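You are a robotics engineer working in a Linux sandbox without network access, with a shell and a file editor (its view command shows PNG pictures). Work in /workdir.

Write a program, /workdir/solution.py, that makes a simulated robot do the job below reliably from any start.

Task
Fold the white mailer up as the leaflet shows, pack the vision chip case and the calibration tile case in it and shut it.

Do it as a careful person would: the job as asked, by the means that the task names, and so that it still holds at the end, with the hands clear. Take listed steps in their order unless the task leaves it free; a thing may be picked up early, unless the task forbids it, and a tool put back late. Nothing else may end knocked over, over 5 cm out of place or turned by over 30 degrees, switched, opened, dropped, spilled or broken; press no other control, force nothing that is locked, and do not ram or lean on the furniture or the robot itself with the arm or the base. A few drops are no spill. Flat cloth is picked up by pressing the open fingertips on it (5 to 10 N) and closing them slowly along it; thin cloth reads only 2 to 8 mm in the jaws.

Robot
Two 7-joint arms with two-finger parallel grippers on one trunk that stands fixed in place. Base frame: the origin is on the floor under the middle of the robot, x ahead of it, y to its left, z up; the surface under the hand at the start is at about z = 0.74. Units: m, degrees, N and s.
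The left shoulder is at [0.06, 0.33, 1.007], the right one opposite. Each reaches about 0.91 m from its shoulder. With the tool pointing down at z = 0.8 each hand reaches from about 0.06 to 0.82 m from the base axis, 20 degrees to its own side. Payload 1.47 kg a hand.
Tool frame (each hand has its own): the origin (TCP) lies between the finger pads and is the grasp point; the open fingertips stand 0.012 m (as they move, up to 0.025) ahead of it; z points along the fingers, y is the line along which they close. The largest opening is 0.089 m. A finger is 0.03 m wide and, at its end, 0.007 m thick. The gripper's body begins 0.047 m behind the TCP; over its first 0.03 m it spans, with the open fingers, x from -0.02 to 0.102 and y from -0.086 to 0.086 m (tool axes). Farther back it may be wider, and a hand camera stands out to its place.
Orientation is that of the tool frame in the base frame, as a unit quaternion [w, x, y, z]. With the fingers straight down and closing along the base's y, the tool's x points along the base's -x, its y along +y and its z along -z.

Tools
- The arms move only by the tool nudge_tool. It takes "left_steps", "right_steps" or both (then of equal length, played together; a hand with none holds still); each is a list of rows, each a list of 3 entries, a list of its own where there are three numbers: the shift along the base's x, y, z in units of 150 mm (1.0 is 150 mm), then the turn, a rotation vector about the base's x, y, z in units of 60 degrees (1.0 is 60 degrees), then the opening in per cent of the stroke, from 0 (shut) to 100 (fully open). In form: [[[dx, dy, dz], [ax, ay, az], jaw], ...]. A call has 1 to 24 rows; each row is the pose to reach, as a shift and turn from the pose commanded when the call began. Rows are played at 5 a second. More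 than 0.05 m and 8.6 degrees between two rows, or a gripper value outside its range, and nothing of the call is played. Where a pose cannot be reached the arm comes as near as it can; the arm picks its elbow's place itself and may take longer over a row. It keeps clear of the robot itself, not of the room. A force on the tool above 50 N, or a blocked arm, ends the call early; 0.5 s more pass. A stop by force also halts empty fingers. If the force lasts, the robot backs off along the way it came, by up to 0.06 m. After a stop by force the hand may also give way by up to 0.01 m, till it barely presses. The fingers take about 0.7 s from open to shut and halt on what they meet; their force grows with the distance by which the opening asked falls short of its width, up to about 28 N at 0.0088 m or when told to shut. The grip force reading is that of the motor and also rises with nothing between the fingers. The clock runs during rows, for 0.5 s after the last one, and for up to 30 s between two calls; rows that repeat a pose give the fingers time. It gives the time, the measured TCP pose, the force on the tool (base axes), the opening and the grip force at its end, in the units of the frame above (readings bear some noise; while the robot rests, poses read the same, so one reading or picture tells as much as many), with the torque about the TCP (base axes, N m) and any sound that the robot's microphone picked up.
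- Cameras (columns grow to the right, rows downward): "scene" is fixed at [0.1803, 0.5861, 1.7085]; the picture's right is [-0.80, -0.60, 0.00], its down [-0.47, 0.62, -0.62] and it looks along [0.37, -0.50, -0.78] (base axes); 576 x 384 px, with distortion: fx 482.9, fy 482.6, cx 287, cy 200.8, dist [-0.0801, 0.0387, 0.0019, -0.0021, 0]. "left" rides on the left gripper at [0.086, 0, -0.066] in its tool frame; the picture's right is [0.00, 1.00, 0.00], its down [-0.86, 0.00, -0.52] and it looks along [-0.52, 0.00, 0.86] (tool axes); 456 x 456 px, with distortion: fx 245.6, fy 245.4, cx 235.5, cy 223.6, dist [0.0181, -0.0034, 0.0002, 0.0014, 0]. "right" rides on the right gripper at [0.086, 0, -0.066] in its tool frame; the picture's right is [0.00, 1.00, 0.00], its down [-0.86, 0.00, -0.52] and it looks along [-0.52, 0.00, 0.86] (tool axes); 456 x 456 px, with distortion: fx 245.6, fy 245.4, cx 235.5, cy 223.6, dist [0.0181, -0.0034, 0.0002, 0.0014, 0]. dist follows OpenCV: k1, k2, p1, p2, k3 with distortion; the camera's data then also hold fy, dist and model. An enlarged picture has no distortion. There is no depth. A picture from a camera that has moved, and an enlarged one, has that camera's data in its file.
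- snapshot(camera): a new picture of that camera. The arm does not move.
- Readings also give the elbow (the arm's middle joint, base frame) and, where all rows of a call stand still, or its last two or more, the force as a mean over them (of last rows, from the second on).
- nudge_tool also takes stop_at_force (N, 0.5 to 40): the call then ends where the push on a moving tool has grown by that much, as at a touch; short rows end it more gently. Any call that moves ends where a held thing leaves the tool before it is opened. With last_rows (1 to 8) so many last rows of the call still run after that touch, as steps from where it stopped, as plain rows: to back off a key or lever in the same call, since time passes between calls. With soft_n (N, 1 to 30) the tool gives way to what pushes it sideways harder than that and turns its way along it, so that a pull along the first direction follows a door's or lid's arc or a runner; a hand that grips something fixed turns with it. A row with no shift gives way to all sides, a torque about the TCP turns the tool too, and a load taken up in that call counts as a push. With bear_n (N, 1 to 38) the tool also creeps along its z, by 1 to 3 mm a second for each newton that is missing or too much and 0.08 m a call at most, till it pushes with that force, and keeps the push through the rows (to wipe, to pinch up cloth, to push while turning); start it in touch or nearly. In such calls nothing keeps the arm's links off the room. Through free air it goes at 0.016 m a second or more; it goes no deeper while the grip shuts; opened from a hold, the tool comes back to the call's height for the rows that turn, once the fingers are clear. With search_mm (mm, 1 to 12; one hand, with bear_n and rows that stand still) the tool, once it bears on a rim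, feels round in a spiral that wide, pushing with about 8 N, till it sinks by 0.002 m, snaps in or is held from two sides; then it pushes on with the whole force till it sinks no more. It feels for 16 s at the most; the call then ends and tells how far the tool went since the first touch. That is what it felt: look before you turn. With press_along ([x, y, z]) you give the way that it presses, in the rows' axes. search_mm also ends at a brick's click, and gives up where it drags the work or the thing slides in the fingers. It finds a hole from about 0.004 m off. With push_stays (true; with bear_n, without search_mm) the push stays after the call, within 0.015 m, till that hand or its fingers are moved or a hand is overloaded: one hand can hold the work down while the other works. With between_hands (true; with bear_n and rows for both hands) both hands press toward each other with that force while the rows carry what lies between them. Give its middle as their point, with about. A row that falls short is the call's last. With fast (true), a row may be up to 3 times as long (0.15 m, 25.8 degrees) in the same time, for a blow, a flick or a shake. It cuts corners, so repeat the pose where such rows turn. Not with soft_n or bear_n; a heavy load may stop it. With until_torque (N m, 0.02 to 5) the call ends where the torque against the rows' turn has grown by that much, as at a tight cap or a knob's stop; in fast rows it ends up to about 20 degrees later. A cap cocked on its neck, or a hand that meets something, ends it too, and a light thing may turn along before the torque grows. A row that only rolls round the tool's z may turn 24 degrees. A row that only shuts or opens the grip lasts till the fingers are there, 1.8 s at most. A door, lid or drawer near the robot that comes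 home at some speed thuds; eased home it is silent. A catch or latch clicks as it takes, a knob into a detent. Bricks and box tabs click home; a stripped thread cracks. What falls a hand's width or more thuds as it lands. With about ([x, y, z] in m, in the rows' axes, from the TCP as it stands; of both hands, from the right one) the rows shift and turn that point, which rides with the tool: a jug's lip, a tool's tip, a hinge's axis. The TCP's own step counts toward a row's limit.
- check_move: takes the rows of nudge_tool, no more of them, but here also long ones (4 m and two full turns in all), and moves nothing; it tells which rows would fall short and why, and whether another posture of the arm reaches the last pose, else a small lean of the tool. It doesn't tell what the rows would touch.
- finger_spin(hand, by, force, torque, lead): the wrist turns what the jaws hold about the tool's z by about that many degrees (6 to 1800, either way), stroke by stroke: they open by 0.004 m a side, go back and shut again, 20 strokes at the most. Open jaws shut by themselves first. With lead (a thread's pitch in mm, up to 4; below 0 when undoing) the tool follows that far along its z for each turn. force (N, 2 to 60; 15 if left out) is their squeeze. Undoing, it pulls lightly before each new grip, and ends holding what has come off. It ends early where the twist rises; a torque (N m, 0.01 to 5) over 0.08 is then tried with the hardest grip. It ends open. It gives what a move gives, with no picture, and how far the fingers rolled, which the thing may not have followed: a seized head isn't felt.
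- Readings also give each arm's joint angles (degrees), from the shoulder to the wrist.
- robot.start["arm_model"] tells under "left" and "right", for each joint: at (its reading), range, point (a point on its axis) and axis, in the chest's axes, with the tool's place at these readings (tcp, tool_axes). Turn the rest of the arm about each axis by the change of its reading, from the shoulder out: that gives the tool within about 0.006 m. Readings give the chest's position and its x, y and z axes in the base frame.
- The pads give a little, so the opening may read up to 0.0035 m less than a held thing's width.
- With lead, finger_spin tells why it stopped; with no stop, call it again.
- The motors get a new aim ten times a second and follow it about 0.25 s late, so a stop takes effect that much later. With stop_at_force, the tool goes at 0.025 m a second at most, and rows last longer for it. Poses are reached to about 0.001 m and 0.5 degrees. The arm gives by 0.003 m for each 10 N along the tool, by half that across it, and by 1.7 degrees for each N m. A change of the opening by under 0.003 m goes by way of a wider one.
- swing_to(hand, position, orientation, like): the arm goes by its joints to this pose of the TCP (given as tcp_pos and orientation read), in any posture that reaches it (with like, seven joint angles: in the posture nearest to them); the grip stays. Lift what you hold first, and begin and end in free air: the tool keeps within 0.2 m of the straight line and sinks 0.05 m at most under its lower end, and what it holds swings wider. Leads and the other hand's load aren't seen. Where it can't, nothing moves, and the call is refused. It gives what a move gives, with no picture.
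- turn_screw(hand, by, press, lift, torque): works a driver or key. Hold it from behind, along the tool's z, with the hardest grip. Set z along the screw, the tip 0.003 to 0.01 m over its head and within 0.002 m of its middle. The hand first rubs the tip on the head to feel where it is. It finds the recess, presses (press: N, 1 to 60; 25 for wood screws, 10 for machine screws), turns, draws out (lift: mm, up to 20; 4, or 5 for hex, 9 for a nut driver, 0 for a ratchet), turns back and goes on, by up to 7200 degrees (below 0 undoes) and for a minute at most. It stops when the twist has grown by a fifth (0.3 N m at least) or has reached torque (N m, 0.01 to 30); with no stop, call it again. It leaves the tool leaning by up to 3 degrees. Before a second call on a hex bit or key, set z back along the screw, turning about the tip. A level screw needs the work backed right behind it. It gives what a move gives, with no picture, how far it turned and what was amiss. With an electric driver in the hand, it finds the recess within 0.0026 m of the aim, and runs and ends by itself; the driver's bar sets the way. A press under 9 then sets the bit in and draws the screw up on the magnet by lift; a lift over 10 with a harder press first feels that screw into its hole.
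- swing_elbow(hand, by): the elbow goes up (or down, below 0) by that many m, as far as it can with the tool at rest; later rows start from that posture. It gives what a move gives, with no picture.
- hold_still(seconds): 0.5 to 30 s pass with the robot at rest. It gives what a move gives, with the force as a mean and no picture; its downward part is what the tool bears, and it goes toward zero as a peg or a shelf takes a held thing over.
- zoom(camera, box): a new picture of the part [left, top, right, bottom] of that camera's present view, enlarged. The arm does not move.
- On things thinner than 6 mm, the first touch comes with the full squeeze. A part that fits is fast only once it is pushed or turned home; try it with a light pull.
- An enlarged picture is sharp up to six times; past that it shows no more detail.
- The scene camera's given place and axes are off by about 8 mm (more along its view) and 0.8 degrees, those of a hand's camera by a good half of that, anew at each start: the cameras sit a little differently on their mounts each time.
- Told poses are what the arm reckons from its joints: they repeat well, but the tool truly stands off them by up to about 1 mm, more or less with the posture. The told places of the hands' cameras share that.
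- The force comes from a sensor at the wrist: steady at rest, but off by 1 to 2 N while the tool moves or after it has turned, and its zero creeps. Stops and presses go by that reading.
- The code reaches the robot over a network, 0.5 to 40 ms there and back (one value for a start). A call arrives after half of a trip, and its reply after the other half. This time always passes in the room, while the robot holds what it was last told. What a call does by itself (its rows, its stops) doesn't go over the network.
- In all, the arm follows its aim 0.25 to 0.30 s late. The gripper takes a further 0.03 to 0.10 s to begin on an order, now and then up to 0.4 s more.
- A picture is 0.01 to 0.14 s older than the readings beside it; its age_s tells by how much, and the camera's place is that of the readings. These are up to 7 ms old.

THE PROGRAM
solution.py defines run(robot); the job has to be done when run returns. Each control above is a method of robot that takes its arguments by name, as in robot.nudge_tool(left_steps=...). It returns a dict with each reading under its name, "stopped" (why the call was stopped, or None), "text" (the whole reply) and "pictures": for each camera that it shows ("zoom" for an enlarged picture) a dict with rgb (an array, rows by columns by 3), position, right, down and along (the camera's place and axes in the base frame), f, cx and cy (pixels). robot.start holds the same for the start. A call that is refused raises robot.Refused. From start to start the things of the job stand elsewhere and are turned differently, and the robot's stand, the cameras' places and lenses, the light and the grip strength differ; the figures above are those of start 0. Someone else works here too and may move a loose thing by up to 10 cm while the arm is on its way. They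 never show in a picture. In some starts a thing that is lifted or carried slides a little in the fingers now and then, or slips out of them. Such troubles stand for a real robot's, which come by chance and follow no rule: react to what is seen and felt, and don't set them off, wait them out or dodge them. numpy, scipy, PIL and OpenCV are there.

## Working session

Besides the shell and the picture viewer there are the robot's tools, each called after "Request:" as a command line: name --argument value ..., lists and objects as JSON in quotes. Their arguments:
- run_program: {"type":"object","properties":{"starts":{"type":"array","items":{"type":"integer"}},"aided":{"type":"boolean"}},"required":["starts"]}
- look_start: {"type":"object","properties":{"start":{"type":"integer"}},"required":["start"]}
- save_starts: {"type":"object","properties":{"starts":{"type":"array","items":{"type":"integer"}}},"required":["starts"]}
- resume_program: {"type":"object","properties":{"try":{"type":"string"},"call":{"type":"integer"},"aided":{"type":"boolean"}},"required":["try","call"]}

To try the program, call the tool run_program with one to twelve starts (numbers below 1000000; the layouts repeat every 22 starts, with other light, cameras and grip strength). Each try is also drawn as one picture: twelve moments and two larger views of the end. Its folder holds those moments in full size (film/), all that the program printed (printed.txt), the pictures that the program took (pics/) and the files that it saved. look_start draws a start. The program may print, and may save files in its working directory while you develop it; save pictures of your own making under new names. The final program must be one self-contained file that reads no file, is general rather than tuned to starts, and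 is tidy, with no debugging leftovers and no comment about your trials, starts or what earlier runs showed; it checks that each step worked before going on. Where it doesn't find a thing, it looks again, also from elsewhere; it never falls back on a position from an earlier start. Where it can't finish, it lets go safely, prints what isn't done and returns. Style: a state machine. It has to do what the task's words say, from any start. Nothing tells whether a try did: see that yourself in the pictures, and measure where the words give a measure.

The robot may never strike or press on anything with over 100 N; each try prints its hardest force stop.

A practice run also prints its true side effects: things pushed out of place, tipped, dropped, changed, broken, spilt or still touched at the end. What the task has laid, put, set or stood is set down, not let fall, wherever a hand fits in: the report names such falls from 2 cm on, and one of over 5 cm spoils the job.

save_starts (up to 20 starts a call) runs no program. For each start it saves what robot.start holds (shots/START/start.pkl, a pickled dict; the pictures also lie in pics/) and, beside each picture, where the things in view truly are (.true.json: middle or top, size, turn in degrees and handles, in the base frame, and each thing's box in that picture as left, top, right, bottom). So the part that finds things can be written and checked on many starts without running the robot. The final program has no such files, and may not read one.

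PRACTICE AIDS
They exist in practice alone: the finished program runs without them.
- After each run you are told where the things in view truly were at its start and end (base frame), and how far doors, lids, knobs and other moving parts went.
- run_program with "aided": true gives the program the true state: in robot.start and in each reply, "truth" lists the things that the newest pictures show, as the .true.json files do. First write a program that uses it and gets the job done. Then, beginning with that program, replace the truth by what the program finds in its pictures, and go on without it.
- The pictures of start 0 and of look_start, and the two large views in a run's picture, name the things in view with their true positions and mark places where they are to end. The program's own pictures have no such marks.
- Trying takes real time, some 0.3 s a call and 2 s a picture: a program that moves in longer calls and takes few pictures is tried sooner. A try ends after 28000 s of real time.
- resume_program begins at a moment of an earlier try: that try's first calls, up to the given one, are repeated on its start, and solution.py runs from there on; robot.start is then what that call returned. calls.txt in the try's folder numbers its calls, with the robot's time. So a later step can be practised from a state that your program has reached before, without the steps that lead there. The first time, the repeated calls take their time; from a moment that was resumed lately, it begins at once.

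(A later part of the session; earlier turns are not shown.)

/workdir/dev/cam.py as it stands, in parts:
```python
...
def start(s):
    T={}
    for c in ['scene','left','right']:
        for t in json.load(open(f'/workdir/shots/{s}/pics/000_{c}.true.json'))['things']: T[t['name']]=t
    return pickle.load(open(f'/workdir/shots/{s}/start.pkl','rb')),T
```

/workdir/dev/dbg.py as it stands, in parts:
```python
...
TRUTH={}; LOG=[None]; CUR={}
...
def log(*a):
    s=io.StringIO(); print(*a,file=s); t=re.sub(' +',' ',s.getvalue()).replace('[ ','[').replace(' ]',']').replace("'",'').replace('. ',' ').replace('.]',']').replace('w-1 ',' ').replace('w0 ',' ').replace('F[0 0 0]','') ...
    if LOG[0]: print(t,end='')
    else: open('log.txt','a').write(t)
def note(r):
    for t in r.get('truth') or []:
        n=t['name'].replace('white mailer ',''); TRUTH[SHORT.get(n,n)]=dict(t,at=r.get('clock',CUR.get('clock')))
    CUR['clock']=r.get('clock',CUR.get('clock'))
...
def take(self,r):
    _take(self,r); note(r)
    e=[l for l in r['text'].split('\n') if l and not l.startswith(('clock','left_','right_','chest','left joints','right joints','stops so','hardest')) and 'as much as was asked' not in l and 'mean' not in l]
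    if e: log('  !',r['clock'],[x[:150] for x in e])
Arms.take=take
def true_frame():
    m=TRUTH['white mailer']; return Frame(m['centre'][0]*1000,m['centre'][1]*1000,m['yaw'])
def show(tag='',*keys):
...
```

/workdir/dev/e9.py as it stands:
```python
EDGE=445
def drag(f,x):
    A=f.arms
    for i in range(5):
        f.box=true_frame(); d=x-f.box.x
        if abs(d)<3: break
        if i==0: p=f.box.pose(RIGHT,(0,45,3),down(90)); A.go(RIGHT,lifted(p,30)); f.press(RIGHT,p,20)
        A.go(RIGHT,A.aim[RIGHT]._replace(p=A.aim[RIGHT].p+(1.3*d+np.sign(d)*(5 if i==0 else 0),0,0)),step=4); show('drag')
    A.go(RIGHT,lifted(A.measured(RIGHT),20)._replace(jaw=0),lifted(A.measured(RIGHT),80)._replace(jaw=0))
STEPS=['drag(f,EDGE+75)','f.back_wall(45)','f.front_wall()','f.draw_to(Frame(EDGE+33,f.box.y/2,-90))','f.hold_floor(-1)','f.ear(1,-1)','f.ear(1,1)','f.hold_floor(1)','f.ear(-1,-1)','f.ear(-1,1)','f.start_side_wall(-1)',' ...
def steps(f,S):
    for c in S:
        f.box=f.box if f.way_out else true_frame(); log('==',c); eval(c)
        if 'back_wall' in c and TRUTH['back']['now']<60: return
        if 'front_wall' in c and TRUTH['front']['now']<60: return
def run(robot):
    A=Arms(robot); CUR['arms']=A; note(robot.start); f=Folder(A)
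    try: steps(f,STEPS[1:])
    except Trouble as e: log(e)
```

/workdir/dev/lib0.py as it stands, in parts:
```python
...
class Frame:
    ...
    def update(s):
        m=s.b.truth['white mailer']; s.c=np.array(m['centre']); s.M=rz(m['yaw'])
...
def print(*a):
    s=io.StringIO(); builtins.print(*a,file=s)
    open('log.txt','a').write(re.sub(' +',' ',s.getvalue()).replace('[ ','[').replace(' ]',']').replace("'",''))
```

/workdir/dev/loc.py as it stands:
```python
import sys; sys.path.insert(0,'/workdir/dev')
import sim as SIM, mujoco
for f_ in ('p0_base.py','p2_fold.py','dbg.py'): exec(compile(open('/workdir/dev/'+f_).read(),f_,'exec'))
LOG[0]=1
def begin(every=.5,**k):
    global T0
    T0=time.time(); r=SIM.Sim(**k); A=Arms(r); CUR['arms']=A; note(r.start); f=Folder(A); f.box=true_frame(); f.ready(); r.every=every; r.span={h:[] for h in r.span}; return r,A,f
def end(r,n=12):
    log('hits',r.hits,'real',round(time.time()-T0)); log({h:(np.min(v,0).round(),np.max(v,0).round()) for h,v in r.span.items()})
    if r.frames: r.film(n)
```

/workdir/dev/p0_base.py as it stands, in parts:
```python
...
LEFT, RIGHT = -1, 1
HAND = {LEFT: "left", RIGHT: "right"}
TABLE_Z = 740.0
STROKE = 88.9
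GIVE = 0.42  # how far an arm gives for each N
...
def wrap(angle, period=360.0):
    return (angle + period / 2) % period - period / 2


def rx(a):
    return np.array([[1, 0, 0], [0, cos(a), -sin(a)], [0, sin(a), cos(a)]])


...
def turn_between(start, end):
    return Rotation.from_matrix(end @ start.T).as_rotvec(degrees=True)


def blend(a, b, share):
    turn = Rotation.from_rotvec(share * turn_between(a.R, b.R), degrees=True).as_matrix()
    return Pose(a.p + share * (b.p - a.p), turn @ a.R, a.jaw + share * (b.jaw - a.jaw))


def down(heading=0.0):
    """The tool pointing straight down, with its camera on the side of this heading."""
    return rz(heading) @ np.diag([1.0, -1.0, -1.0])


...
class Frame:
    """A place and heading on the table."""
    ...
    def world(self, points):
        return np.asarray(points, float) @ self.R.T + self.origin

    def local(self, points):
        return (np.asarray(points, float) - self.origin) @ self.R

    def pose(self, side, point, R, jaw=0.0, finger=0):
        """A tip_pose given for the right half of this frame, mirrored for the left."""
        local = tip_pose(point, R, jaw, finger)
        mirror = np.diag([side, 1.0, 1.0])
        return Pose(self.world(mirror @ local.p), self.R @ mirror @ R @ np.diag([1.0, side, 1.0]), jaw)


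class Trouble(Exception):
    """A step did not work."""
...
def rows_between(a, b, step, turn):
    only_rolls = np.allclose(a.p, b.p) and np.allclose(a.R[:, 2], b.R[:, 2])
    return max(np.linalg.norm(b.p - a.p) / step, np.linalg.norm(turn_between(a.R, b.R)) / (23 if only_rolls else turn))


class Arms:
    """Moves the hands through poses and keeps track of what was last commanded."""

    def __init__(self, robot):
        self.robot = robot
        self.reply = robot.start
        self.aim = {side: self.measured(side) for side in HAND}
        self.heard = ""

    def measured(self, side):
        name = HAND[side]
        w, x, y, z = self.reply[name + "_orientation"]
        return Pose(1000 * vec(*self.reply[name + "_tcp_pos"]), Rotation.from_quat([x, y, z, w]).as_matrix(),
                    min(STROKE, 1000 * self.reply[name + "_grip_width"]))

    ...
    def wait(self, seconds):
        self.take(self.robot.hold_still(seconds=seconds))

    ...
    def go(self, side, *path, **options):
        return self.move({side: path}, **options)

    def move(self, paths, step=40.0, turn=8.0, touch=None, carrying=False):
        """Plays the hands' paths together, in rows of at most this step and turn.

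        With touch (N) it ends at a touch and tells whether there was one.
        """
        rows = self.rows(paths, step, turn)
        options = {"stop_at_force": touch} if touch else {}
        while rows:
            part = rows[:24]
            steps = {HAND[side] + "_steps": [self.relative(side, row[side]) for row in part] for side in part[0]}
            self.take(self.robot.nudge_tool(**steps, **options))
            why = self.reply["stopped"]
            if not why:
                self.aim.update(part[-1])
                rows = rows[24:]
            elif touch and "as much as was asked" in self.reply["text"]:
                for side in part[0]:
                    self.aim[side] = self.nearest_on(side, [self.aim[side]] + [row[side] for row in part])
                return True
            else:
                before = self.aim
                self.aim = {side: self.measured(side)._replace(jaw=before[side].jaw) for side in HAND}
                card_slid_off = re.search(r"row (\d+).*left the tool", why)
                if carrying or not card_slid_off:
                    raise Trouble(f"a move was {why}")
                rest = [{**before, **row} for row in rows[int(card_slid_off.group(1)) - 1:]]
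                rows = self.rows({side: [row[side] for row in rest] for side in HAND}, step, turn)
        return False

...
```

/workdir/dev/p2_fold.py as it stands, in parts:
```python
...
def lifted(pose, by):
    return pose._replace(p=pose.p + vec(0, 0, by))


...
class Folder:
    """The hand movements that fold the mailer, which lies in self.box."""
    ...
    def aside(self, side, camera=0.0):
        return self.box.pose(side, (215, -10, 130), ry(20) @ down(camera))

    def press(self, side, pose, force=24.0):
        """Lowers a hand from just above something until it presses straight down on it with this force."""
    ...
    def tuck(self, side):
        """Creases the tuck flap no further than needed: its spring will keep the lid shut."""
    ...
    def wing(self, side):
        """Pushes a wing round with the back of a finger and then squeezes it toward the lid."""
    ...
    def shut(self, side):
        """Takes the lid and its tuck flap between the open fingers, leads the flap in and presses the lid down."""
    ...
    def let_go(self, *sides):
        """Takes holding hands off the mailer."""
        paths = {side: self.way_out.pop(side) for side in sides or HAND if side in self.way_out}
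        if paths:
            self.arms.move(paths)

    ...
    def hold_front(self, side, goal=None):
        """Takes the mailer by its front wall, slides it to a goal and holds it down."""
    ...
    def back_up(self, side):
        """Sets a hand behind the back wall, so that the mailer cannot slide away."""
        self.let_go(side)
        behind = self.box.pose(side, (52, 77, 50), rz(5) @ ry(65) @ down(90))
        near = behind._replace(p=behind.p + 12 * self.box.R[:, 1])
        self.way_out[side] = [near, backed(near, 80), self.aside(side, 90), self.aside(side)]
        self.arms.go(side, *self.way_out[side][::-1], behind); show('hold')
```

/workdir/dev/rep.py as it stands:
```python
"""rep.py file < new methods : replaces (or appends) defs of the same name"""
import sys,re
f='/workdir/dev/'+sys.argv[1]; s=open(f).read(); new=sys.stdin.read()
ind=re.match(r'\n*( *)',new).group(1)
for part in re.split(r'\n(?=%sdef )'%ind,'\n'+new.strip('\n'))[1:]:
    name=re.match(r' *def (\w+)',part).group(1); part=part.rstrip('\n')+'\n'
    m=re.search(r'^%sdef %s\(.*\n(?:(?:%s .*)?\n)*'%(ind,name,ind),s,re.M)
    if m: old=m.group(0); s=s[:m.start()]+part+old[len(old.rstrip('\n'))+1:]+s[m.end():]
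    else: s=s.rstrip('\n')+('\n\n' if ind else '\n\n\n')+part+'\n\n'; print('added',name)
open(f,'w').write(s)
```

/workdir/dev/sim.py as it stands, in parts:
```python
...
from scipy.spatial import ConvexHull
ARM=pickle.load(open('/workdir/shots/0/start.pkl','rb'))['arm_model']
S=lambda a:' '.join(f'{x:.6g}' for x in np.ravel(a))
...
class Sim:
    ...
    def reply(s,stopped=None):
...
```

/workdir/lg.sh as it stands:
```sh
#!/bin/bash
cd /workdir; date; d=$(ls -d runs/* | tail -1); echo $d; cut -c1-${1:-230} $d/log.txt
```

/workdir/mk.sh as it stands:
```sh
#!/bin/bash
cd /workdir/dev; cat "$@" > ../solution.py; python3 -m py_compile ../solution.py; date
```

```bash
cd /workdir && python3 - <<'E'
import json,glob
for f in glob.glob('shots/8/pics/*.true.json'):
    d=json.load(open(f))
    L=d if isinstance(d,list) else d.get('things',d)
    for t in L:
        if 'case' in t['name'] or 'inside' in t['name']: print(t)
E
cat > dev/e12.py <<'E'
def pack(f,side,name,width):
    A=f.arms; t=TRUTH[name]; c=Frame(t['centre'][0]*1000,t['centre'][1]*1000,0)
    h=-side*70+wrap(t['yaw']+side*70,180)
    g=c.pose(1,(0,0,7),down(h),width+24)
    A.go(side,lifted(A.aim[side],40),lifted(g,140),g); show('at')
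    A.go(side,c.pose(1,(0,0,7),down(h),width)._replace(jaw=width-7)); show('grip')
    put=f.box.pose(side,(35,2,10),down(270),width)._replace(jaw=width-7)
    mid=f.box.pose(side,(190,-20,110),down(220),width)._replace(jaw=width-7)
    A.go(side,lifted(A.aim[side],100),mid,lifted(put,100)._replace(p=put.p+[-20,0,100]),lifted(put,70),lifted(put,6),carrying=True); show('over')
    A.go(side,lifted(put,-1),step=3); show('put')
    A.go(side,put._replace(jaw=width+6)); show('open')
    A.go(side,lifted(A.aim[side],90),f.box.pose(side,(190,-20,130),down(260)),*[f.aside(side,c) for c in (180,90,0)]); show('out')
    t=TRUTH[name]; log(name,true_frame().local(np.array(t['centre'])*1000),t['yaw'])
def seat(f,side):
    A=f.arms; p=f.box.pose(side,(98,0,65),down())
    A.go(side,f.aside(side),lifted(p,40)); f.press(side,p,12); show('12'); f.press(side,p,26); show('26'); A.go(side,lifted(p,40),f.aside(side)); show('off')
STEPS=['seat(f,1)','seat(f,-1)',"pack(f,1,'calibration tile case',52)","pack(f,-1,'vision chip case',48)",'f.hold_front(1,Frame(EDGE+80,120,-90))','f.tuck(-1)','f.wing(-1)','f.let_go()','f.hold_front(-1)','f.wing(1)','f.back_up(1)','f.let_go(-1)','f.shut(-1)','f.let_go()','f.arms.wait(10)']
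def run(robot):
    A=arms=Arms(robot); CUR['arms']=A; note(robot.start); f=Folder(A)
    try:
        steps(f,STEPS); show('all')
    except Trouble as e: log(e)
E
cat > /tmp/t7.py <<'E'
exec(open('/workdir/dev/loc.py').read()); exec(open('/workdir/dev/e9.py').read()); exec(open('/workdir/dev/e12.py').read())
e=EDGE
r,A,f=begin(x=541,y=11,edge=e,sets={'front':(90,92),'back':(88,71),'front ear':(90,89),'back ear':(90,83),'outer':(90,54),'top':(90,57),'inner':(90,60)},latch=('left','right'),cases={'vision chip case':((85,48,18),(654,415,53)),'calibration tile case':((70,52,18),(701,-238,135))})
r.view=(-20,25,.6)
try:
    A.move({s:[f.aside(s)] for s in HAND})
    steps(f,STEPS); show('all')
except Trouble as e: log(e)
end(r,16)
E
python3 /tmp/t7.py | cut -c1-170
```

```text
{'name': 'vision chip case', 'centre': [0.654, 0.415, 0.749], 'size': [0.085, 0.048, 0.018], 'yaw': 53.0, 'tilt': 0, 'foot_top_z': [0.74, 0.758], 'box': [232, 280, 263, 306]}
{'name': 'white mailer inside', 'top': [0.574, 0.041, 0.743], 'size': [0.162, 0.091], 'yaw': -92.0}
{'name': 'calibration tile case', 'centre': [0.701, -0.238, 0.749], 'size': [0.07, 0.052, 0.018], 'yaw': 135.0, 'tilt': 0, 'foot_top_z': [0.74, 0.758], 'box': [297, 144, 316, 161]}
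{'name': 'vision chip case', 'centre': [0.654, 0.415, 0.749], 'size': [0.085, 0.048, 0.018], 'yaw': 53.0, 'tilt': 0, 'foot_top_z': [0.74, 0.758]}
{'name': 'white mailer inside', 'top': [0.574, 0.041, 0.743], 'size': [0.162, 0.091], 'yaw': -92.0}
{'name': 'calibration tile case', 'centre': [0.701, -0.238, 0.749], 'size': [0.07, 0.052, 0.018], 'yaw': 135.0, 'tilt': 0, 'foot_top_z': [0.74, 0.758], 'box': [178, 257, 220, 293]}
{'name': 'vision chip case', 'centre': [0.654, 0.415, 0.749], 'size': [0.085, 0.048, 0.018], 'yaw': 53.0, 'tilt': 0, 'foot_top_z': [0.74, 0.758], 'box': [281, 255, 338, 299]}
{'name': 'white mailer inside', 'top': [0.574, 0.041, 0.743], 'size': [0.162, 0.091], 'yaw': -92.0}
{'name': 'calibration tile case', 'centre': [0.701, -0.238, 0.749], 'size': [0.07, 0.052, 0.018], 'yaw': 135.0, 'tilt': 0, 'foot_top_z': [0.74, 0.758]}
== seat(f,1)
12 12.8 l[-214 -10 130]  r[98 0 64] F[1 -2 10.3] @542,12,-90 back=84 front=90 lbe=90 lfe=90 li=90 lo=90 lt=90 rbe=90 rfe=90 ri=90 ro=90 rt=90
26 17.0 l[-213 -11 130]  r[97 -1 64] F[1.6 -4.1 21.6] @544,13,-90 
off 18.7 l[-214 -11 130]  r[216 -12 130]  @542,12,-90 
== seat(f,-1)
12 24.4 l[-98 0 64] F[-0.4 -1 10] r[215 -12 130]  @543,11,-90 
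26 28.6 l[-97 -0 64] F[-1.3 -3.9 21.6] r[214 -13 130]  @545,10,-90 
off 30.3 l[-216 -12 130]  r[215 -13 130]  @544,11,-90 
== pack(f,1,calibration tile case,52)
at 33.2 l[-216 -12 130]  r[249 157 7]w76  @544,11,-90 
grip 33.9 l[-216 -12 130]  r[249 157 7]w52 F[0 0 -0.4] @544,11,-90 
over 41.9 l[-216 -12 130]  r[35 2 16]w52 F[0 0 -0.4] @544,11,-90 
put 43.0 l[-216 -12 130]  r[35 2 9]w52 F[0 0 -0.4] @544,11,-90 
open 43.7 l[-216 -12 130]  r[35 2 11]w58  @544,11,-90 
out 51.5 l[-216 -12 130]  r[215 -10 130]  @544,11,-90 
calibration tile case [35.1 1.7 11.9] -0.0
== pack(f,-1,vision chip case,48)
at 54.2 l[-404 110 7]w72  r[215 -10 130]  @544,11,-90 
grip 54.9 l[-404 110 7]w48 F[0 0 -0.4] r[215 -10 130]  @544,11,-90 
 ! 60.8 [left hand out of reach 0.054 [29 15 -23 116 7 50 175]]
 ! 63.7 [left hand out of reach 0.240 [83 85 -104 115 79 100 175]]
over 63.7 l[-35 2 16]w48 F[0 0 -0.4] r[215 -10 130]  @544,11,-90 
put 64.8 l[-35 2 9]w48 F[-0.1 0 -0.2] r[215 -10 130]  @544,11,-90 
open 65.5 l[-35 2 11]w54  r[215 -10 130]  @544,11,-90 
 ! 70.8 [left hand out of reach 0.020 [85 60 -95 114 63 85 175]]
out 74.3 l[-215 -10 130]  r[215 -10 130]  @544,11,-90 
vision chip case [-35.1 1.7 11.9] 180.0
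== f.hold_front(1,Frame(EDGE+80,120,-90))
pinch 76.6 l[-215 -10 130]  r[38 -59 32]w3 F[0 0.1 -0.4] @544,11,-90 
hold 79.7 l[-105 5 130]  r[38 -59 32]w3 F[3.8 -2.9 10.1] @528,121,-90 
== f.tuck(-1)
pinch 83.0 l[-64 66 209]w3 F[-0.2 0.5 -0.4] r[38 -59 32]w3 F[1.1 0.8 6.9] @529,122,-90 back=87 lid=2 tuck=-2
120 86.9 l[-64 37 163]w1 F[-3.8 -0.7 18] r[38 -59 32]w3 F[-0.8 1.1 7.9] @528,122,-90 lid=5 tuck=118
rest 89.8 l[-179 9 213]w30  r[38 -59 32]w3 F[1 -1.8 7.6] @528,122,-90 back=84 lid=0 tuck=58
== f.wing(-1)
45 99.7 l[-127 57 109]w60 F[-0.6 2.5 -0.4] r[38 -59 31]w3 F[1.6 -1.5 7.6] @528,123,-89 tilt2 back=92 lw=38 lid=6
90 100.8 l[-101 46 108]w60 F[-2.4 0.2 -0.4] r[38 -59 32]w3 F[1.2 -1.1 7.6] @529,122,-90 tilt2 lw=83 lid=-0
wing 102.7 l[-69 55 108]w19 F[-6 0.9 -0.1] r[38 -59 31]w3 F[3.1 -1.7 9] @530,120,-91 back=89 lw=151
rest 111.0 l[-199 43 124]w60  r[38 -59 32]w3 F[1.2 0.4 7.6] @528,122,-90 back=84 lw=94
== f.let_go()
== f.hold_front(-1)
pinch 120.7 l[-38 -59 32]w3 F[-0.1 -0 -0.8] r[215 -10 130]  @526,120,-90 
hold 121.6 l[-38 -59 32]w3 F[-4.1 -12.2 27.9] r[214 -13 130]  @530,118,-90 
== f.wing(1)
45 129.1 l[-38 -59 32]w3 F[-1 -5.5 19.7] r[130 54 109]w60 F[0.8 2.5 -0.4] @531,118,-90 tilt2 back=92 lid=6 rw=40
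90 130.2 l[-38 -59 32]w3 F[-0.2 -5.2 18.7] r[101 45 108]w60 F[2.3 0.3 -0.5] @532,118,-90 tilt1 lid=-0 rw=84
wing 132.1 l[-38 -59 32]w3 F[-0.1 -2.5 15.6] r[67 55 108]w18 F[5.8 1 0.1] @533,120,-89 back=89 rw=153
rest 140.4 l[-38 -60 32]w3 F[-0.1 0.1 14.1] r[201 39 124]w60  @533,119,-90 rw=94
== f.back_up(1)
hold 149.5 l[-38 -60 32]w3 F[-0.2 0.4 14.2] r[52 73 52] F[-0.6 3.4 0.8] @533,119,-90 tilt1 back=92
== f.let_go(-1)
== f.shut(-1)
over 159.0 l[45 78 204]w58  r[52 76 50]  @527,120,-90 
bent 160.7 l[45 53 176]w43 F[-0.8 -0.6 4.3] r[52 76 50]  @527,120,-90 back=90 lid=2 tuck=91
24 162.4 l[45 7 152]w39 F[-1.6 -2.1 5.6] r[52 76 50]  @527,120,-90 back=92 lid=25 tuck=104
50 164.3 l[45 -19 110]w40 F[0.2 -4.2 3.6] r[53 74 50] F[-0.2 2.9 -0.7] @531,119,-90 lid=50 tuck=117
in 166.6 l[45 -24 71]w63 F[-0.7 -4.4 4.7] r[53 74 50] F[-0.3 3.3 -0.8] @532,119,-90 lid=73 tuck=106
free 167.5 l[45 -31 78]w87 F[-0.7 2.5 4.6] r[49 75 50]  @528,119,-91 front=84 lid=70 tuck=98
90 168.8 l[45 -34 65]w87 F[-0.8 0.8 4] r[49 75 50]  @528,119,-91 lid=86 tuck=92
off 175.7 l[44 -39 71]  r[49 76 50]  @528,118,-91 
down 179.9 l[44 -37 59] F[-1.2 -1.3 10.4] r[49 76 50] F[-0.3 0.5 -0.2] @528,118,-91 back=90 front=86 lid=93 tuck=86
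set 185.9 l[44 -37 59] F[-0.6 -0.5 9.6] r[49 76 50] F[-0.3 0.6 -0.2] @528,118,-91 
rest 187.0 l[44 -39 136]  r[49 76 50] F[-0.1 0.2 0] @528,118,-91 
== f.let_go()
== f.arms.wait(10)
all 200.8 l[44 -39 136]  r[213 -8 130]  @528,118,-91 back=90 front=86 lbe=90 lfe=90 li=90 lo=90 lt=90 lw=94 lid=93 rbe=90 rfe=90 ri=90 ro=90 rt=90 rw=94 tuck=86
hits {(left palm, left wing): (86.5, 1.7)} real 53
{left: (([-63., 4., -110., 76., -18., 27., -142]), ([88., 88., 47., 139., 92., 122., 175])), right: (([-52., 7., -5., 80., -15., 31., -146]), ([39., 64., 62., 123., 65., 
```

```bash
cd /workdir && python3 - <<'E'
s=open('dev/dbg.py').read()
s=s.replace("    if e: log(","    for h in ('left','right'):\n        j=r[h+'_joint angles']\n        if abs(j[6])>155 or abs(j[5])<18: log('  j',h,np.round(j))\n    if e: log(")
open('dev/dbg.py','w').write(s)
E
./mk.sh p0_base.py p2_fold.py dbg.py e9.py e12.py && python3 -c "import solution"; tail -1 runs/023_start8/calls.txt
```

```text
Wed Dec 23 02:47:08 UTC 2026
122 260.4 s nudge_tool
```

Request:
resume_program --try "023_start8" --call 122 --aided true

```text
start 8: the program crashed; ended at 320 s after 39 calls; force stops 0; side effects: loan chip was dropped, not set down; vision chip case was let fall 9 cm into its place; picture: runs/024_start8/film.png
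truly, at the start (base frame, m): white mailer middle [0.57, 0.041, 0.741], turned -92.0 degrees; vision chip case middle [0.654, 0.415, 0.749], turned 53.0 degrees; white mailer inside top [0.574, 0.041, 0.743], turned -92.0 degrees; calibration tile case middle [0.701, -0.238, 0.749], turned 135.0 degrees; white mailer left front ear middle [0.487, 0.17, 0.741], turned to -0.0 degrees (shut 90.0, open 0.0); white mailer left inner wall middle [0.578, 0.242, 0.741], turned to 0.0 degrees (shut 90.0, open 0.0); white mailer left wall top middle [0.576, 0.209, 0.741], turned to 0.0 degrees (shut 90.0, open 0.0); white mailer left outer wall middle [0.575, 0.175, 0.741], turned to -0.0 degrees (shut 90.0, open 0.0); white mailer right front ear middle [0.478, -0.082, 0.741], turned to -0.0 degrees (shut 90.0, open 0.0); white mailer right inner wall middle [0.563, -0.16, 0.741], turned to 0.0 degrees (shut 90.0, open 0.0); white mailer right wall top middle [0.565, -0.127, 0.741], turned to 0.0 degrees (shut 90.0, open 0.0); white mailer right outer wall middle [0.566, -0.093, 0.741], turned to -0.0 degrees (shut 90.0, open 0.0); white mailer front wall middle [0.481, 0.044, 0.741], turned to -0.0 degrees (shut 90.0, open 0.0); white mailer left back ear middle [0.663, 0.164, 0.741], turned to 0.0 degrees (shut 90.0, open 0.0); white mailer right back ear middle [0.654, -0.088, 0.741], turned to 0.0 degrees (shut 90.0, open 0.0); white mailer back wall middle [0.66, 0.038, 0.741], turned to -0.0 degrees (shut 90.0, open 0.0)
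truly, at the end (base frame, m): white mailer middle [0.538, 0.013, 0.741], turned -91.0 degrees; vision chip case middle [0.532, 0.223, 0.749], turned -144.0 degrees; white mailer inside top [0.542, 0.013, 0.743], turned -91.0 degrees; calibration tile case middle [0.681, -0.174, 0.749], turned 105.0 degrees; white mailer right lid wing middle [0.606, -0.103, 0.86], turned to 0.1 degrees (shut 90.0, open 0.0); white mailer right wall top middle [0.536, -0.087, 0.803], turned to 86.8 degrees (shut 90.0, open 0.0); white mailer right outer wall middle [0.536, -0.09, 0.772], turned to 89.5 degrees (shut 90.0, open 0.0); white mailer right inner wall middle [0.536, -0.083, 0.773], turned to 92.5 degrees (shut 90.0, open 0.0); white mailer right front ear middle [0.503, -0.086, 0.771], turned to 89.5 degrees (shut 90.0, open 0.0); white mailer right back ear middle [0.572, -0.087, 0.773], turned to 89.5 degrees (shut 90.0, open 0.0); white mailer lid middle [0.609, 0.012, 0.859], turned to 0.5 degrees (shut 90.0, open 0.0); white mailer tuck flap middle [0.617, 0.012, 0.943], turned to -0.2 degrees (shut 90.0, open 0.0); white mailer front wall middle [0.479, 0.015, 0.772], turned to 89.7 degrees (shut 90.0, open 0.0); white mailer back wall middle [0.6, 0.012, 0.772], turned to 84.2 degrees (shut 90.0, open 0.0); white mailer left lid wing middle [0.611, 0.126, 0.86], turned to -0.1 degrees (shut 90.0, open 0.0); white mailer left wall top middle [0.54, 0.114, 0.803], turned to 86.8 degrees (shut 90.0, open 0.0)
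truly, parts that move: white mailer left front ear turns from 90 (shut) to 0 (open) degrees: -0 at the start, -0 to 90.4 on the way, 89.5 at the end; white mailer left inner wall turns from 90 (shut) to 0 (open) degrees: 0 at the start, 0 to 107.5 on the way, 92.5 at the end; white mailer left wall top turns from 90 (shut) to 0 (open) degrees: 0 at the start, 0 to 90.4 on the way, 86.8 at the end; white mailer left outer wall turns from 90 (shut) to 0 (open) degrees: -0 at the start, -0 to 90.4 on the way, 89.5 at the end; white mailer right front ear turns from 90 (shut) to 0 (open) degrees: -0 at the start, -0 to 90.5 on the way, 89.5 at the end; white mailer right inner wall turns from 90 (shut) to 0 (open) degrees: 0 at the start, 0 to 108 on the way, 92.5 at the end; white mailer right wall top turns from 90 (shut) to 0 (open) degrees: 0 at the start, 0 to 98.8 on the way, 86.8 at the end; white mailer right outer wall turns from 90 (shut) to 0 (open) degrees: -0 at the start, -0 to 90.4 on the way, 89.5 at the end
Traceback (most recent call last):
  File "solution.py", line 604, in run
    steps(f,STEPS); show('all')
    ~~~~~^^^^^^^^^
  File "solution.py", line 577, in steps
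    f.box=f.box if f.way_out else true_frame(); log('==',c); eval(c)
                                                             ~~~~^^^
  File "<string>", line 1, in <module>
  File "solution.py", line 595, in pack
    A.go(side,lifted(A.aim[side],90),f.box.pose(side,(190,-20,130),down(260)),*[f.aside(side,c) for c in (180,90,0)]); show('out')
    ~~~~^^^^^^^^^^^^^^^^^^^^^^^^^^^^^^^^^^^^^^^^^^^^^^^^^^^^^^^^^^^^^^^^^^^^^^^^^^^^^^^^^^^^^^^^^^^^^^^^^^^^^^^^^^^^^
  File "solution.py", line 146, in go
    return self.move({side: path}, **options)
           ~~~~~~~~~^^^^^^^^^^^^^^^^^^^^^^^^^
  File "solution.py", line 158, in move
    self.take(self.robot.nudge_tool(**steps, **options))
              ~~~~~~~~~~~~~~~~~~~~~^^^^^^^^^^^^^^^^^^^^
Refused: row 1 steps farther than a row can; nothing moved
```

```bash
cd /workdir && ./lg.sh 170
```

```text
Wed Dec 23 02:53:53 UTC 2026
runs/024_start8
== seat(f,1)
 ! 263.6 [heard: click, click]
12 265.9 l[-214 -9 130] F[0.3 1 1.3] r[98 -0 65] F[1.9 -2.5 10.4] @542,12,-91 back=84 front=90 lbe=90? lfe=90? li=104? lo=90 lt=76 rbe=90 rfe=90 ri=98 ro=90 rt=81
26 269.7 l[-214 -9 130] F[0.5 0.9 1.4] r[98 -1 64] F[2.1 -4.9 22.2] @542,12,-91 ri=93 rt=87
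off 271.6 l[-215 -10 129] F[0.3 1.1 1.3] r[216 -6 129] F[1.5 -0.8 0.2] @540,11,-92 
== seat(f,-1)
 ! 274.8 [heard: click, click]
12 276.3 l[-97 1 65] F[0 -0.1 11.4] r[214 -6 129] F[1.3 -0.9 0.1] @540,10,-92 li=97 lt=82
26 280.1 l[-96 1 64] F[-0.6 -2.6 23.2] r[215 -6 130] F[1.2 -0.8 0.1] @540,11,-92 li=92 lt=87
off 282.1 l[-213 -4 131] F[0.2 1 1.3] r[217 -7 129] F[1.6 -0.9 0] @538,13,-91 
== pack(f,1,calibration tile case,52)
at 285.1 l[-213 -4 131] F[0.4 0.8 1.4] r[249 167 7]w76 F[1.8 -1 -0.1] @538,13,-91 
grip 285.8 l[-213 -4 131] F[0.3 0.8 1.5] r[249 167 6]w45 F[1.9 -1.1 -0.2] @538,13,-91 
 j right [-127 -36 157 103 18 45 -158]
over 293.9 l[-213 -4 131] F[0.3 1.1 1.5] r[35 3 15]w45 F[-0.2 0.2 -0.2] @538,13,-91 
 j right [-127 -36 157 104 19 44 -159]
put 295.1 l[-213 -4 131] F[0.3 1 1.5] r[36 2 7]w45 F[0.2 -0.1 -0.2] @538,13,-91 
 j right [-127 -36 157 104 19 44 -158]
open 296.4 l[-213 -4 131] F[0.2 1 1.5] r[35 2 10]w58 F[0.2 -0.2 -0.1] @538,13,-91 
out 303.0 l[-213 -4 131] F[0.2 0.9 1.4] r[216 -10 130] F[1.2 -1.1 0.3] @538,13,-91 
calibration tile case [184.5 146.2 9] 105.0
== pack(f,-1,vision chip case,48)
at 305.9 l[-403 109 8]w72 F[-0 1 1.9] r[216 -10 130] F[1.2 -0.8 0] @538,13,-91 
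grip 307.2 l[-404 109 7]w48 F[-0.1 1.1 2] r[216 -10 130] F[1.6 -0.9 0.1] @538,13,-91 
 j left [78 97 -110 115 88 111 175]
 ! 313.6 [left hand out of reach, approached as far as the arm can: row 24 (row 24: joint 7 at its end (1 is at the shoulder); short by 0.014 m and 10.0 degrees]
 j left [78 97 -111 115 88 111 175]
 ! 315.1 [left hand out of reach, approached as far as the arm can: row 1 (row 1: joint 7 at its end (1 is at the shoulder); short by 0.011 m and 8.0 degrees)]
over 315.1 l[-211 -7 110]w48 F[0.2 -0.5 -1.4] r[216 -10 130] F[1.4 -0.9 0.2] @538,13,-91 
 j left [77 100 -112 115 90 114 175]
put 316.3 l[-211 -7 103]w48 F[-0.1 -0.3 -1.3] r[216 -10 130] F[1.4 -1.1 0.1] @538,13,-91 
 j left [77 100 -112 115 90 114 175]
 ! 317.6 [heard: thud]
open 317.6 l[-212 -7 105]w54 F[0.1 -0.6 -1] r[216 -10 130] F[1.5 -0.7 -0.1] @538,13,-91 
 j left [38 104 -139 106 92 144 175]
 ! 320.2 [left hand out of reach, approached as far as the arm can: row 10 (row 10: joint 7 at its end (1 is at the shoulder); short by 0.003 m and 7.0 degrees)]
```

```bash
cd /workdir && python3 - <<'E'
import pickle
A=pickle.load(open('shots/0/start.pkl','rb'))['arm_model']; print(A['left']['range'],A['right']['range'])
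s=open('dev/p0_base.py').read()
s=s.replace('''class Arms:
''','''def halfway(side, a, b):
    """The pose between two others on the way that never turns the camera past the shoulder, where the wrist ends."""
    headings, leans = [], []
    for p, R, _ in (a, b):
        lean = Rotation.align_vectors([R[:, 2]], [[0, 0, -1]])[0]
        outward = heading_of(p - SHOULDER[side])
        headings.append(outward + wrap(heading_of(lean.inv().apply(R[:, 0])) - outward))
        leans.append(lean.as_rotvec())
    R = Rotation.from_rotvec(np.mean(leans, axis=0)).as_matrix() @ down(np.mean(headings))
    return blend(a, b, 0.5)._replace(R=R)


class Arms:
''')
s=s.replace('''def rx(a):''','''def heading_of(direction):
    return np.degrees(np.arctan2(direction[1], direction[0]))


def rx(a):''')
s=s.replace('''TABLE_Z = 740.0
''','''SHOULDER = {LEFT: (60, 330, 1007), RIGHT: (60, -330, 1007)}
TABLE_Z = 740.0
''')
s=s.replace('''            why = self.reply["stopped"]
            if not why:''','''            why = self.reply["stopped"]
            if "out of reach" in self.reply["text"]:
                self.aim.update({side: self.measured(side)._replace(jaw=self.aim[side].jaw) for side in part[0]})
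                raise Trouble("a pose was out of reach")
            if not why:''')
open('dev/p0_base.py','w').write(s)
E
python3 dev/rep.py p0_base.py <<'E'
    def rows(self, paths, step, turn):
        rows, last = [], {side: self.aim[side] for side in paths}
        for index in range(max(len(path) for path in paths.values())):
            goals = [{side: path[min(index, len(path) - 1)] for side, path in paths.items()}]
            if any(np.linalg.norm(turn_between(last[side].R, goals[0][side].R)) > 60 for side in paths):
                goals.insert(0, {side: halfway(side, last[side], goals[0][side]) for side in paths})
            for goal in goals:
                need = max(rows_between(last[side], goal[side], step, turn) for side in paths)
                count = max(1, int(np.ceil(need - 1e-6)))
                rows += [{side: blend(last[side], goal[side], i / count) for side in paths} for i in range(1, count + 1)]
                last = goal
        return rows
E
python3 - <<'E'
s=open('/workdir/dev/e12.py').read()
s=s.replace("""    A=f.arms; t=TRUTH[name]; c=Frame(t['centre'][0]*1000,t['centre'][1]*1000,0)
    h=-side*70+wrap(t['yaw']+side*70,180)
    g=c.pose(1,(0,0,7),down(h),width+24)
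    A.go(side,lifted(A.aim[side],40),lifted(g,140),g); show('at')
""","""    A=f.arms
    for z in (140,70,30,0):
        t=TRUTH[name]; c=Frame(t['centre'][0]*1000,t['centre'][1]*1000,0)
        h=side*70+wrap(t['yaw']-side*70,180)
        g=c.pose(1,(0,0,7),down(h),width+24)
        A.go(side,lifted(g,z)); log(z,TRUTH[name]['centre'])
""").replace("STEPS=['seat(f,1)','seat(f,-1)',","STEPS=[")
open('/workdir/dev/e12.py','w').write(s)
E
python3 -c "import scipy;print(scipy.__version__)"; sed -i "s/steps(f,STEPS); show('all')/steps(f,STEPS[:int(sys.argv[1])]); show('all')/" /tmp/t7.py; python3 /tmp/t7.py 2 | cut -c1-250 | tail -9; grep -n "282.1" runs/024_start8/calls.txt;  ./mk.sh p0_base.py p2_fold.py dbg.py e9.py e12.py
```

```text
[[-175.0, 175.0], [-116.0, 118.0], [-175.0, 175.0], [-3.0, 181.0], [-175.0, 175.0], [-95.0, 178.0], [-175.0, 175.0]] [[-175.0, 175.0], [-116.0, 118.0], [-175.0, 175.0], [-3.0, 181.0], [-175.0, 175.0], [-95.0, 178.0], [-175.0, 175.0]]
1.16.1
grip 41.3 l[-404 113 7]w48 F[0 0 -0.4] r[215 -10 130]  @541,11,-90 
over 45.8 l[-35 2 16]w48 F[0 0 -0.4] r[215 -10 130]  @541,11,-90 
put 46.9 l[-35 2 9]w48 F[0 0 -0.4] r[215 -10 130]  @541,11,-90 
open 47.6 l[-35 2 11]w54  r[215 -10 130]  @541,11,-90 
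out 55.6 l[-215 -10 130]  r[215 -10 130]  @541,11,-90 
vision chip case [-35.2 2 11.9] -0.0
all 55.6 l[-215 -10 130]  r[215 -10 130]  @541,11,-90 back=84 front=90 lbe=90 lfe=90 li=90 lo=90 lt=90 lw=-0 lid=0 rbe=90 rfe=90 ri=90 ro=90 rt=90 rw=-0 tuck=-0
hits {} real 6
{left: (([-21., 7., -5., 89., -13., 42., -143]), ([19., 40., 16., 124., 27., 64., 78])), right: (([-3., 7., -7., 72., -11., 43., -142]), ([23., 49., 16., 123., 27., 69., 80]))}
145:145 282.1 s nudge_tool
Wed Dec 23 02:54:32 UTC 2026
```

```bash
cd /workdir && sed -i "s/^STEPS=\[/STEPS=['f.ready()',/" dev/e12.py && ./mk.sh p0_base.py p2_fold.py dbg.py e9.py e12.py && python3 /tmp/t7.py 3 | cut -c1-250 | tail -3
```

```text
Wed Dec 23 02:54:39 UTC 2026
all 54.2 l[-215 -10 130]  r[215 -10 130]  @541,11,-90 back=84 front=90 lbe=90 lfe=90 li=90 lo=90 lt=90 lw=-0 lid=0 rbe=90 rfe=90 ri=90 ro=90 rt=90 rw=-0 tuck=-0
hits {} real 6
{left: (([-15., -9., -6., 89., -11., 41., -144]), ([20., 40., 14., 124., 27., 68., 78])), right: (([2., -9., -7., 72., -9., 43., -143]), ([25., 49., 11., 123., 27., 69., 80]))}
```

Request:
resume_program --try "024_start8" --call 145 --aided true

```text
start 8: the program ran to its end; ended at 323 s after 18 calls; force stops 0; side effects: vision chip case was let fall 5 cm into its place; picture: runs/025_start8/film.png
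truly, at the start (base frame, m): white mailer middle [0.57, 0.041, 0.741], turned -92.0 degrees; vision chip case middle [0.654, 0.415, 0.749], turned 53.0 degrees; white mailer inside top [0.574, 0.041, 0.743], turned -92.0 degrees; calibration tile case middle [0.701, -0.238, 0.749], turned 135.0 degrees; white mailer left front ear middle [0.487, 0.17, 0.741], turned to -0.0 degrees (shut 90.0, open 0.0); white mailer left inner wall middle [0.578, 0.242, 0.741], turned to 0.0 degrees (shut 90.0, open 0.0); white mailer left wall top middle [0.576, 0.209, 0.741], turned to 0.0 degrees (shut 90.0, open 0.0); white mailer left outer wall middle [0.575, 0.175, 0.741], turned to -0.0 degrees (shut 90.0, open 0.0); white mailer right front ear middle [0.478, -0.082, 0.741], turned to -0.0 degrees (shut 90.0, open 0.0); white mailer right inner wall middle [0.563, -0.16, 0.741], turned to 0.0 degrees (shut 90.0, open 0.0); white mailer right wall top middle [0.565, -0.127, 0.741], turned to 0.0 degrees (shut 90.0, open 0.0); white mailer right outer wall middle [0.566, -0.093, 0.741], turned to -0.0 degrees (shut 90.0, open 0.0); white mailer front wall middle [0.481, 0.044, 0.741], turned to -0.0 degrees (shut 90.0, open 0.0); white mailer left back ear middle [0.663, 0.164, 0.741], turned to 0.0 degrees (shut 90.0, open 0.0); white mailer right back ear middle [0.654, -0.088, 0.741], turned to 0.0 degrees (shut 90.0, open 0.0); white mailer back wall middle [0.66, 0.038, 0.741], turned to -0.0 degrees (shut 90.0, open 0.0)
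truly, at the end (base frame, m): white mailer middle [0.531, 0.018, 0.741], turned -95.0 degrees; vision chip case middle [0.643, 0.415, 0.749], turned 25.0 degrees; white mailer inside top [0.535, 0.017, 0.743], turned -95.0 degrees; calibration tile case middle [0.539, -0.022, 0.752], turned 179.0 degrees; white mailer right lid wing middle [0.591, -0.103, 0.86], turned to 1.4 degrees (shut 90.0, open 0.0); white mailer right wall top middle [0.522, -0.082, 0.803], turned to 86.8 degrees (shut 90.0, open 0.0); white mailer right outer wall middle [0.522, -0.086, 0.772], turned to 89.5 degrees (shut 90.0, open 0.0); white mailer right back ear middle [0.558, -0.085, 0.773], turned to 89.5 degrees (shut 90.0, open 0.0); white mailer right inner wall middle [0.522, -0.078, 0.773], turned to 92.5 degrees (shut 90.0, open 0.0); white mailer left lid wing middle [0.612, 0.126, 0.86], turned to -0.1 degrees (shut 90.0, open 0.0); white mailer lid middle [0.602, 0.012, 0.859], turned to -0.1 degrees (shut 90.0, open 0.0); white mailer tuck flap middle [0.61, 0.011, 0.943], turned to -0.2 degrees (shut 90.0, open 0.0); white mailer left wall top middle [0.539, 0.117, 0.803], turned to 86.8 degrees (shut 90.0, open 0.0); white mailer left back ear middle [0.575, 0.114, 0.773], turned to 89.5 degrees (shut 90.0, open 0.0); white mailer left outer wall middle [0.54, 0.121, 0.772], turned to 89.5 degrees (shut 90.0, open 0.0); white mailer back wall middle [0.593, 0.012, 0.772], turned to 84.2 degrees (shut 90.0, open 0.0)
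truly, parts that move: white mailer left front ear turns from 90 (shut) to 0 (open) degrees: -0 at the start, -0 to 90 on the way, 89.5 at the end; white mailer left inner wall turns from 90 (shut) to 0 (open) degrees: 0 at the start, 0 to 103.6 on the way, 92.5 at the end; white mailer left wall top turns from 90 (shut) to 0 (open) degrees: 0 at the start, 0 to 86.9 on the way, 86.8 at the end; white mailer left outer wall turns from 90 (shut) to 0 (open) degrees: -0 at the start, -0 to 90.4 on the way, 89.5 at the end; white mailer right front ear turns from 90 (shut) to 0 (open) degrees: -0 at the start, -0 to -0 on the way, -0 at the end; white mailer right inner wall turns from 90 (shut) to 0 (open) degrees: 0 at the start, 0 to 101 on the way, 92.5 at the end; white mailer right wall top turns from 90 (shut) to 0 (open) degrees: 0 at the start, 0 to 86.8 on the way, 86.8 at the end; white mailer right outer wall turns from 90 (shut) to 0 (open) degrees: -0 at the start, -0 to 90.4 on the way, 89.5 at the end
```

```bash
cd /workdir && ./lg.sh 170
```

```text
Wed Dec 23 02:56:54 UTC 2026
runs/025_start8
== f.ready()
== pack(f,1,calibration tile case,52)
140 [0.701, -0.238, 0.749]
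70 [0.701, -0.238, 0.749]
30 [0.693, -0.173, 0.749]
0 [0.693, -0.173, 0.749]
grip 298.7 l[-236 -62 236] F[-0 1.2 2] r[183 159 7]w52 F[0.9 -0.6 -0.3] @538,13,-91 back=84 front=90? lbe=90? lfe=90 li=92? lo=90 lt=87 rbe=90 ri=92 ro=90 rt=87
over 303.1 l[-226 -71 236] F[0.1 1.2 1.9] r[39 12 16]w52 F[0.1 0 -0.7] @531,18,-95 
put 304.2 l[-226 -71 236] F[-0.1 1.2 1.8] r[39 12 9]w52 F[0.3 -0.1 -0.9] @531,18,-95 
open 305.5 l[-226 -71 236] F[-0.1 1.2 2] r[39 12 11]w58 F[0.3 -0.2 -0.3] @531,18,-95 
out 312.1 l[-226 -71 236] F[-0.1 1.2 2] r[220 13 130] F[1.6 -0.8 0.1] @531,18,-95 
calibration tile case [39.2 11.5 12] 179.0
== pack(f,-1,vision chip case,48)
140 [0.654, 0.415, 0.749]
70 [0.654, 0.415, 0.749]
30 [0.654, 0.415, 0.749]
0 [0.654, 0.415, 0.749]
grip 321.1 l[-406 88 7]w48 F[0.1 0.5 0.5] r[220 12 130] F[1.5 -0.6 0.2] @531,18,-95 
 ! 322.9 [stopped in row 7 (left hand): the held thing left the tool; the commanded pose is now the measured one]
a move was stopped in row 7 (left hand): the held thing left the tool; the commanded pose is now the measured one
```

```bash
cd /workdir && python3 - <<'E'
s=open('/workdir/dev/e12.py').read()
s=s.replace("def pack(f,side,name,width):","""def pack(f,side,name,width):
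    for i in range(4):
        try: return pack1(f,side,name,width)
        except Trouble as e: log(e); f.arms.wait(1)
def pack1(f,side,name,width):""")
s=s.replace("jaw=width-7","jaw=0").replace("mid=f.box.pose(side,(190,-20,110),down(220),width)._replace(jaw=0)","""mid=f.box.pose(side,(275,-30,90),down(220),width)._replace(jaw=0)
    if A.measured(side).jaw<width-5: raise Trouble('missed')
    L=f.box.local(A.aim[side].p); out=A.aim[side]._replace(p=f.box.world((side*max(275,abs(L[0])),L[1],60)))""")
s=s.replace("A.go(side,lifted(A.aim[side],100),mid,lifted(put,100)._replace(p=put.p+[-20,0,100])","A.go(side,lifted(A.aim[side],25),out,mid,put._replace(p=put.p+[-20,0,80])").replace("(190,-20,130),down(260)","(215,-30,130),down(260)")
open('/workdir/dev/e12.py','w').write(s)
E
./mk.sh p0_base.py p2_fold.py dbg.py e9.py e12.py && python3 /tmp/t7.py 3 | cut -c1-250 | tail -3
```

```text
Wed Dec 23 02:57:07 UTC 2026
all 53.8 l[-215 -10 130]  r[215 -10 130]  @541,11,-90 back=84 front=90 lbe=90 lfe=90 li=90 lo=90 lt=90 lw=-0 lid=0 rbe=90 rfe=90 ri=90 ro=90 rt=90 rw=-0 tuck=-0
hits {} real 9
{left: (([-15., -9., -5., 89., -11., 42., -143]), ([20., 40., 14., 124., 27., 68., 78])), right: (([2., -9., -6., 72., -10., 43., -142]), ([24., 49., 12., 123., 27., 69., 80]))}
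```

Request:
resume_program --try "024_start8" --call 145 --aided true

```text
start 8: the program ran to its end; ended at 396 s after 45 calls; force stops 0; side effects: loan box front is still touched; picture: runs/026_start8/film.png
truly, at the start (base frame, m): white mailer middle [0.57, 0.041, 0.741], turned -92.0 degrees; vision chip case middle [0.654, 0.415, 0.749], turned 53.0 degrees; white mailer inside top [0.574, 0.041, 0.743], turned -92.0 degrees; calibration tile case middle [0.701, -0.238, 0.749], turned 135.0 degrees; white mailer left front ear middle [0.487, 0.17, 0.741], turned to -0.0 degrees (shut 90.0, open 0.0); white mailer left inner wall middle [0.578, 0.242, 0.741], turned to 0.0 degrees (shut 90.0, open 0.0); white mailer left wall top middle [0.576, 0.209, 0.741], turned to 0.0 degrees (shut 90.0, open 0.0); white mailer left outer wall middle [0.575, 0.175, 0.741], turned to -0.0 degrees (shut 90.0, open 0.0); white mailer right front ear middle [0.478, -0.082, 0.741], turned to -0.0 degrees (shut 90.0, open 0.0); white mailer right inner wall middle [0.563, -0.16, 0.741], turned to 0.0 degrees (shut 90.0, open 0.0); white mailer right wall top middle [0.565, -0.127, 0.741], turned to 0.0 degrees (shut 90.0, open 0.0); white mailer right outer wall middle [0.566, -0.093, 0.741], turned to -0.0 degrees (shut 90.0, open 0.0); white mailer front wall middle [0.481, 0.044, 0.741], turned to -0.0 degrees (shut 90.0, open 0.0); white mailer left back ear middle [0.663, 0.164, 0.741], turned to 0.0 degrees (shut 90.0, open 0.0); white mailer right back ear middle [0.654, -0.088, 0.741], turned to 0.0 degrees (shut 90.0, open 0.0); white mailer back wall middle [0.66, 0.038, 0.741], turned to -0.0 degrees (shut 90.0, open 0.0)
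truly, at the end (base frame, m): white mailer middle [0.526, 0.122, 0.742], turned -90.0 degrees; vision chip case middle [0.528, 0.157, 0.752], turned 0.0 degrees; white mailer inside top [0.53, 0.122, 0.743], turned -90.0 degrees; calibration tile case middle [0.528, 0.087, 0.752], turned 180.0 degrees; white mailer front wall middle [0.467, 0.122, 0.772], turned to 90.4 degrees (shut 90.0, open 0.0); white mailer left front ear middle [0.493, 0.222, 0.771], turned to 89.5 degrees (shut 90.0, open 0.0); white mailer left inner wall middle [0.526, 0.218, 0.773], turned to 92.7 degrees (shut 90.0, open 0.0); white mailer left wall top middle [0.526, 0.222, 0.803], turned to 86.6 degrees (shut 90.0, open 0.0); white mailer left outer wall middle [0.526, 0.226, 0.772], turned to 89.6 degrees (shut 90.0, open 0.0); white mailer right lid wing middle [0.586, 0.007, 0.861], turned to 0.1 degrees (shut 90.0, open 0.0); white mailer left back ear middle [0.559, 0.222, 0.771], turned to 89.5 degrees (shut 90.0, open 0.0); white mailer left lid wing middle [0.564, 0.214, 0.861], turned to 91.0 degrees (shut 90.0, open 0.0); white mailer back wall middle [0.585, 0.122, 0.772], turned to 89.8 degrees (shut 90.0, open 0.0); white mailer lid middle [0.586, 0.122, 0.86], turned to -1.0 degrees (shut 90.0, open 0.0); white mailer right inner wall middle [0.525, 0.026, 0.773], turned to 92.6 degrees (shut 90.0, open 0.0); white mailer right wall top middle [0.525, 0.022, 0.803], turned to 86.7 degrees (shut 90.0, open 0.0)
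truly, parts that move: white mailer left front ear turns from 90 (shut) to 0 (open) degrees: -0 at the start, -0 to 89.5 on the way, 89.5 at the end; white mailer left inner wall turns from 90 (shut) to 0 (open) degrees: 0 at the start, 0 to 92.7 on the way, 92.7 at the end; white mailer left wall top turns from 90 (shut) to 0 (open) degrees: 0 at the start, 0 to 86.8 on the way, 86.6 at the end; white mailer left outer wall turns from 90 (shut) to 0 (open) degrees: -0 at the start, -0 to 89.6 on the way, 89.6 at the end; white mailer right front ear turns from 90 (shut) to 0 (open) degrees: -0 at the start, -0 to -0 on the way, -0 at the end; white mailer right inner wall turns from 90 (shut) to 0 (open) degrees: 0 at the start, 0 to 92.6 on the way, 92.6 at the end; white mailer right wall top turns from 90 (shut) to 0 (open) degrees: 0 at the start, 0 to 86.8 on the way, 86.7 at the end; white mailer right outer wall turns from 90 (shut) to 0 (open) degrees: -0 at the start, -0 to 89.6 on the way, 89.6 at the end
```

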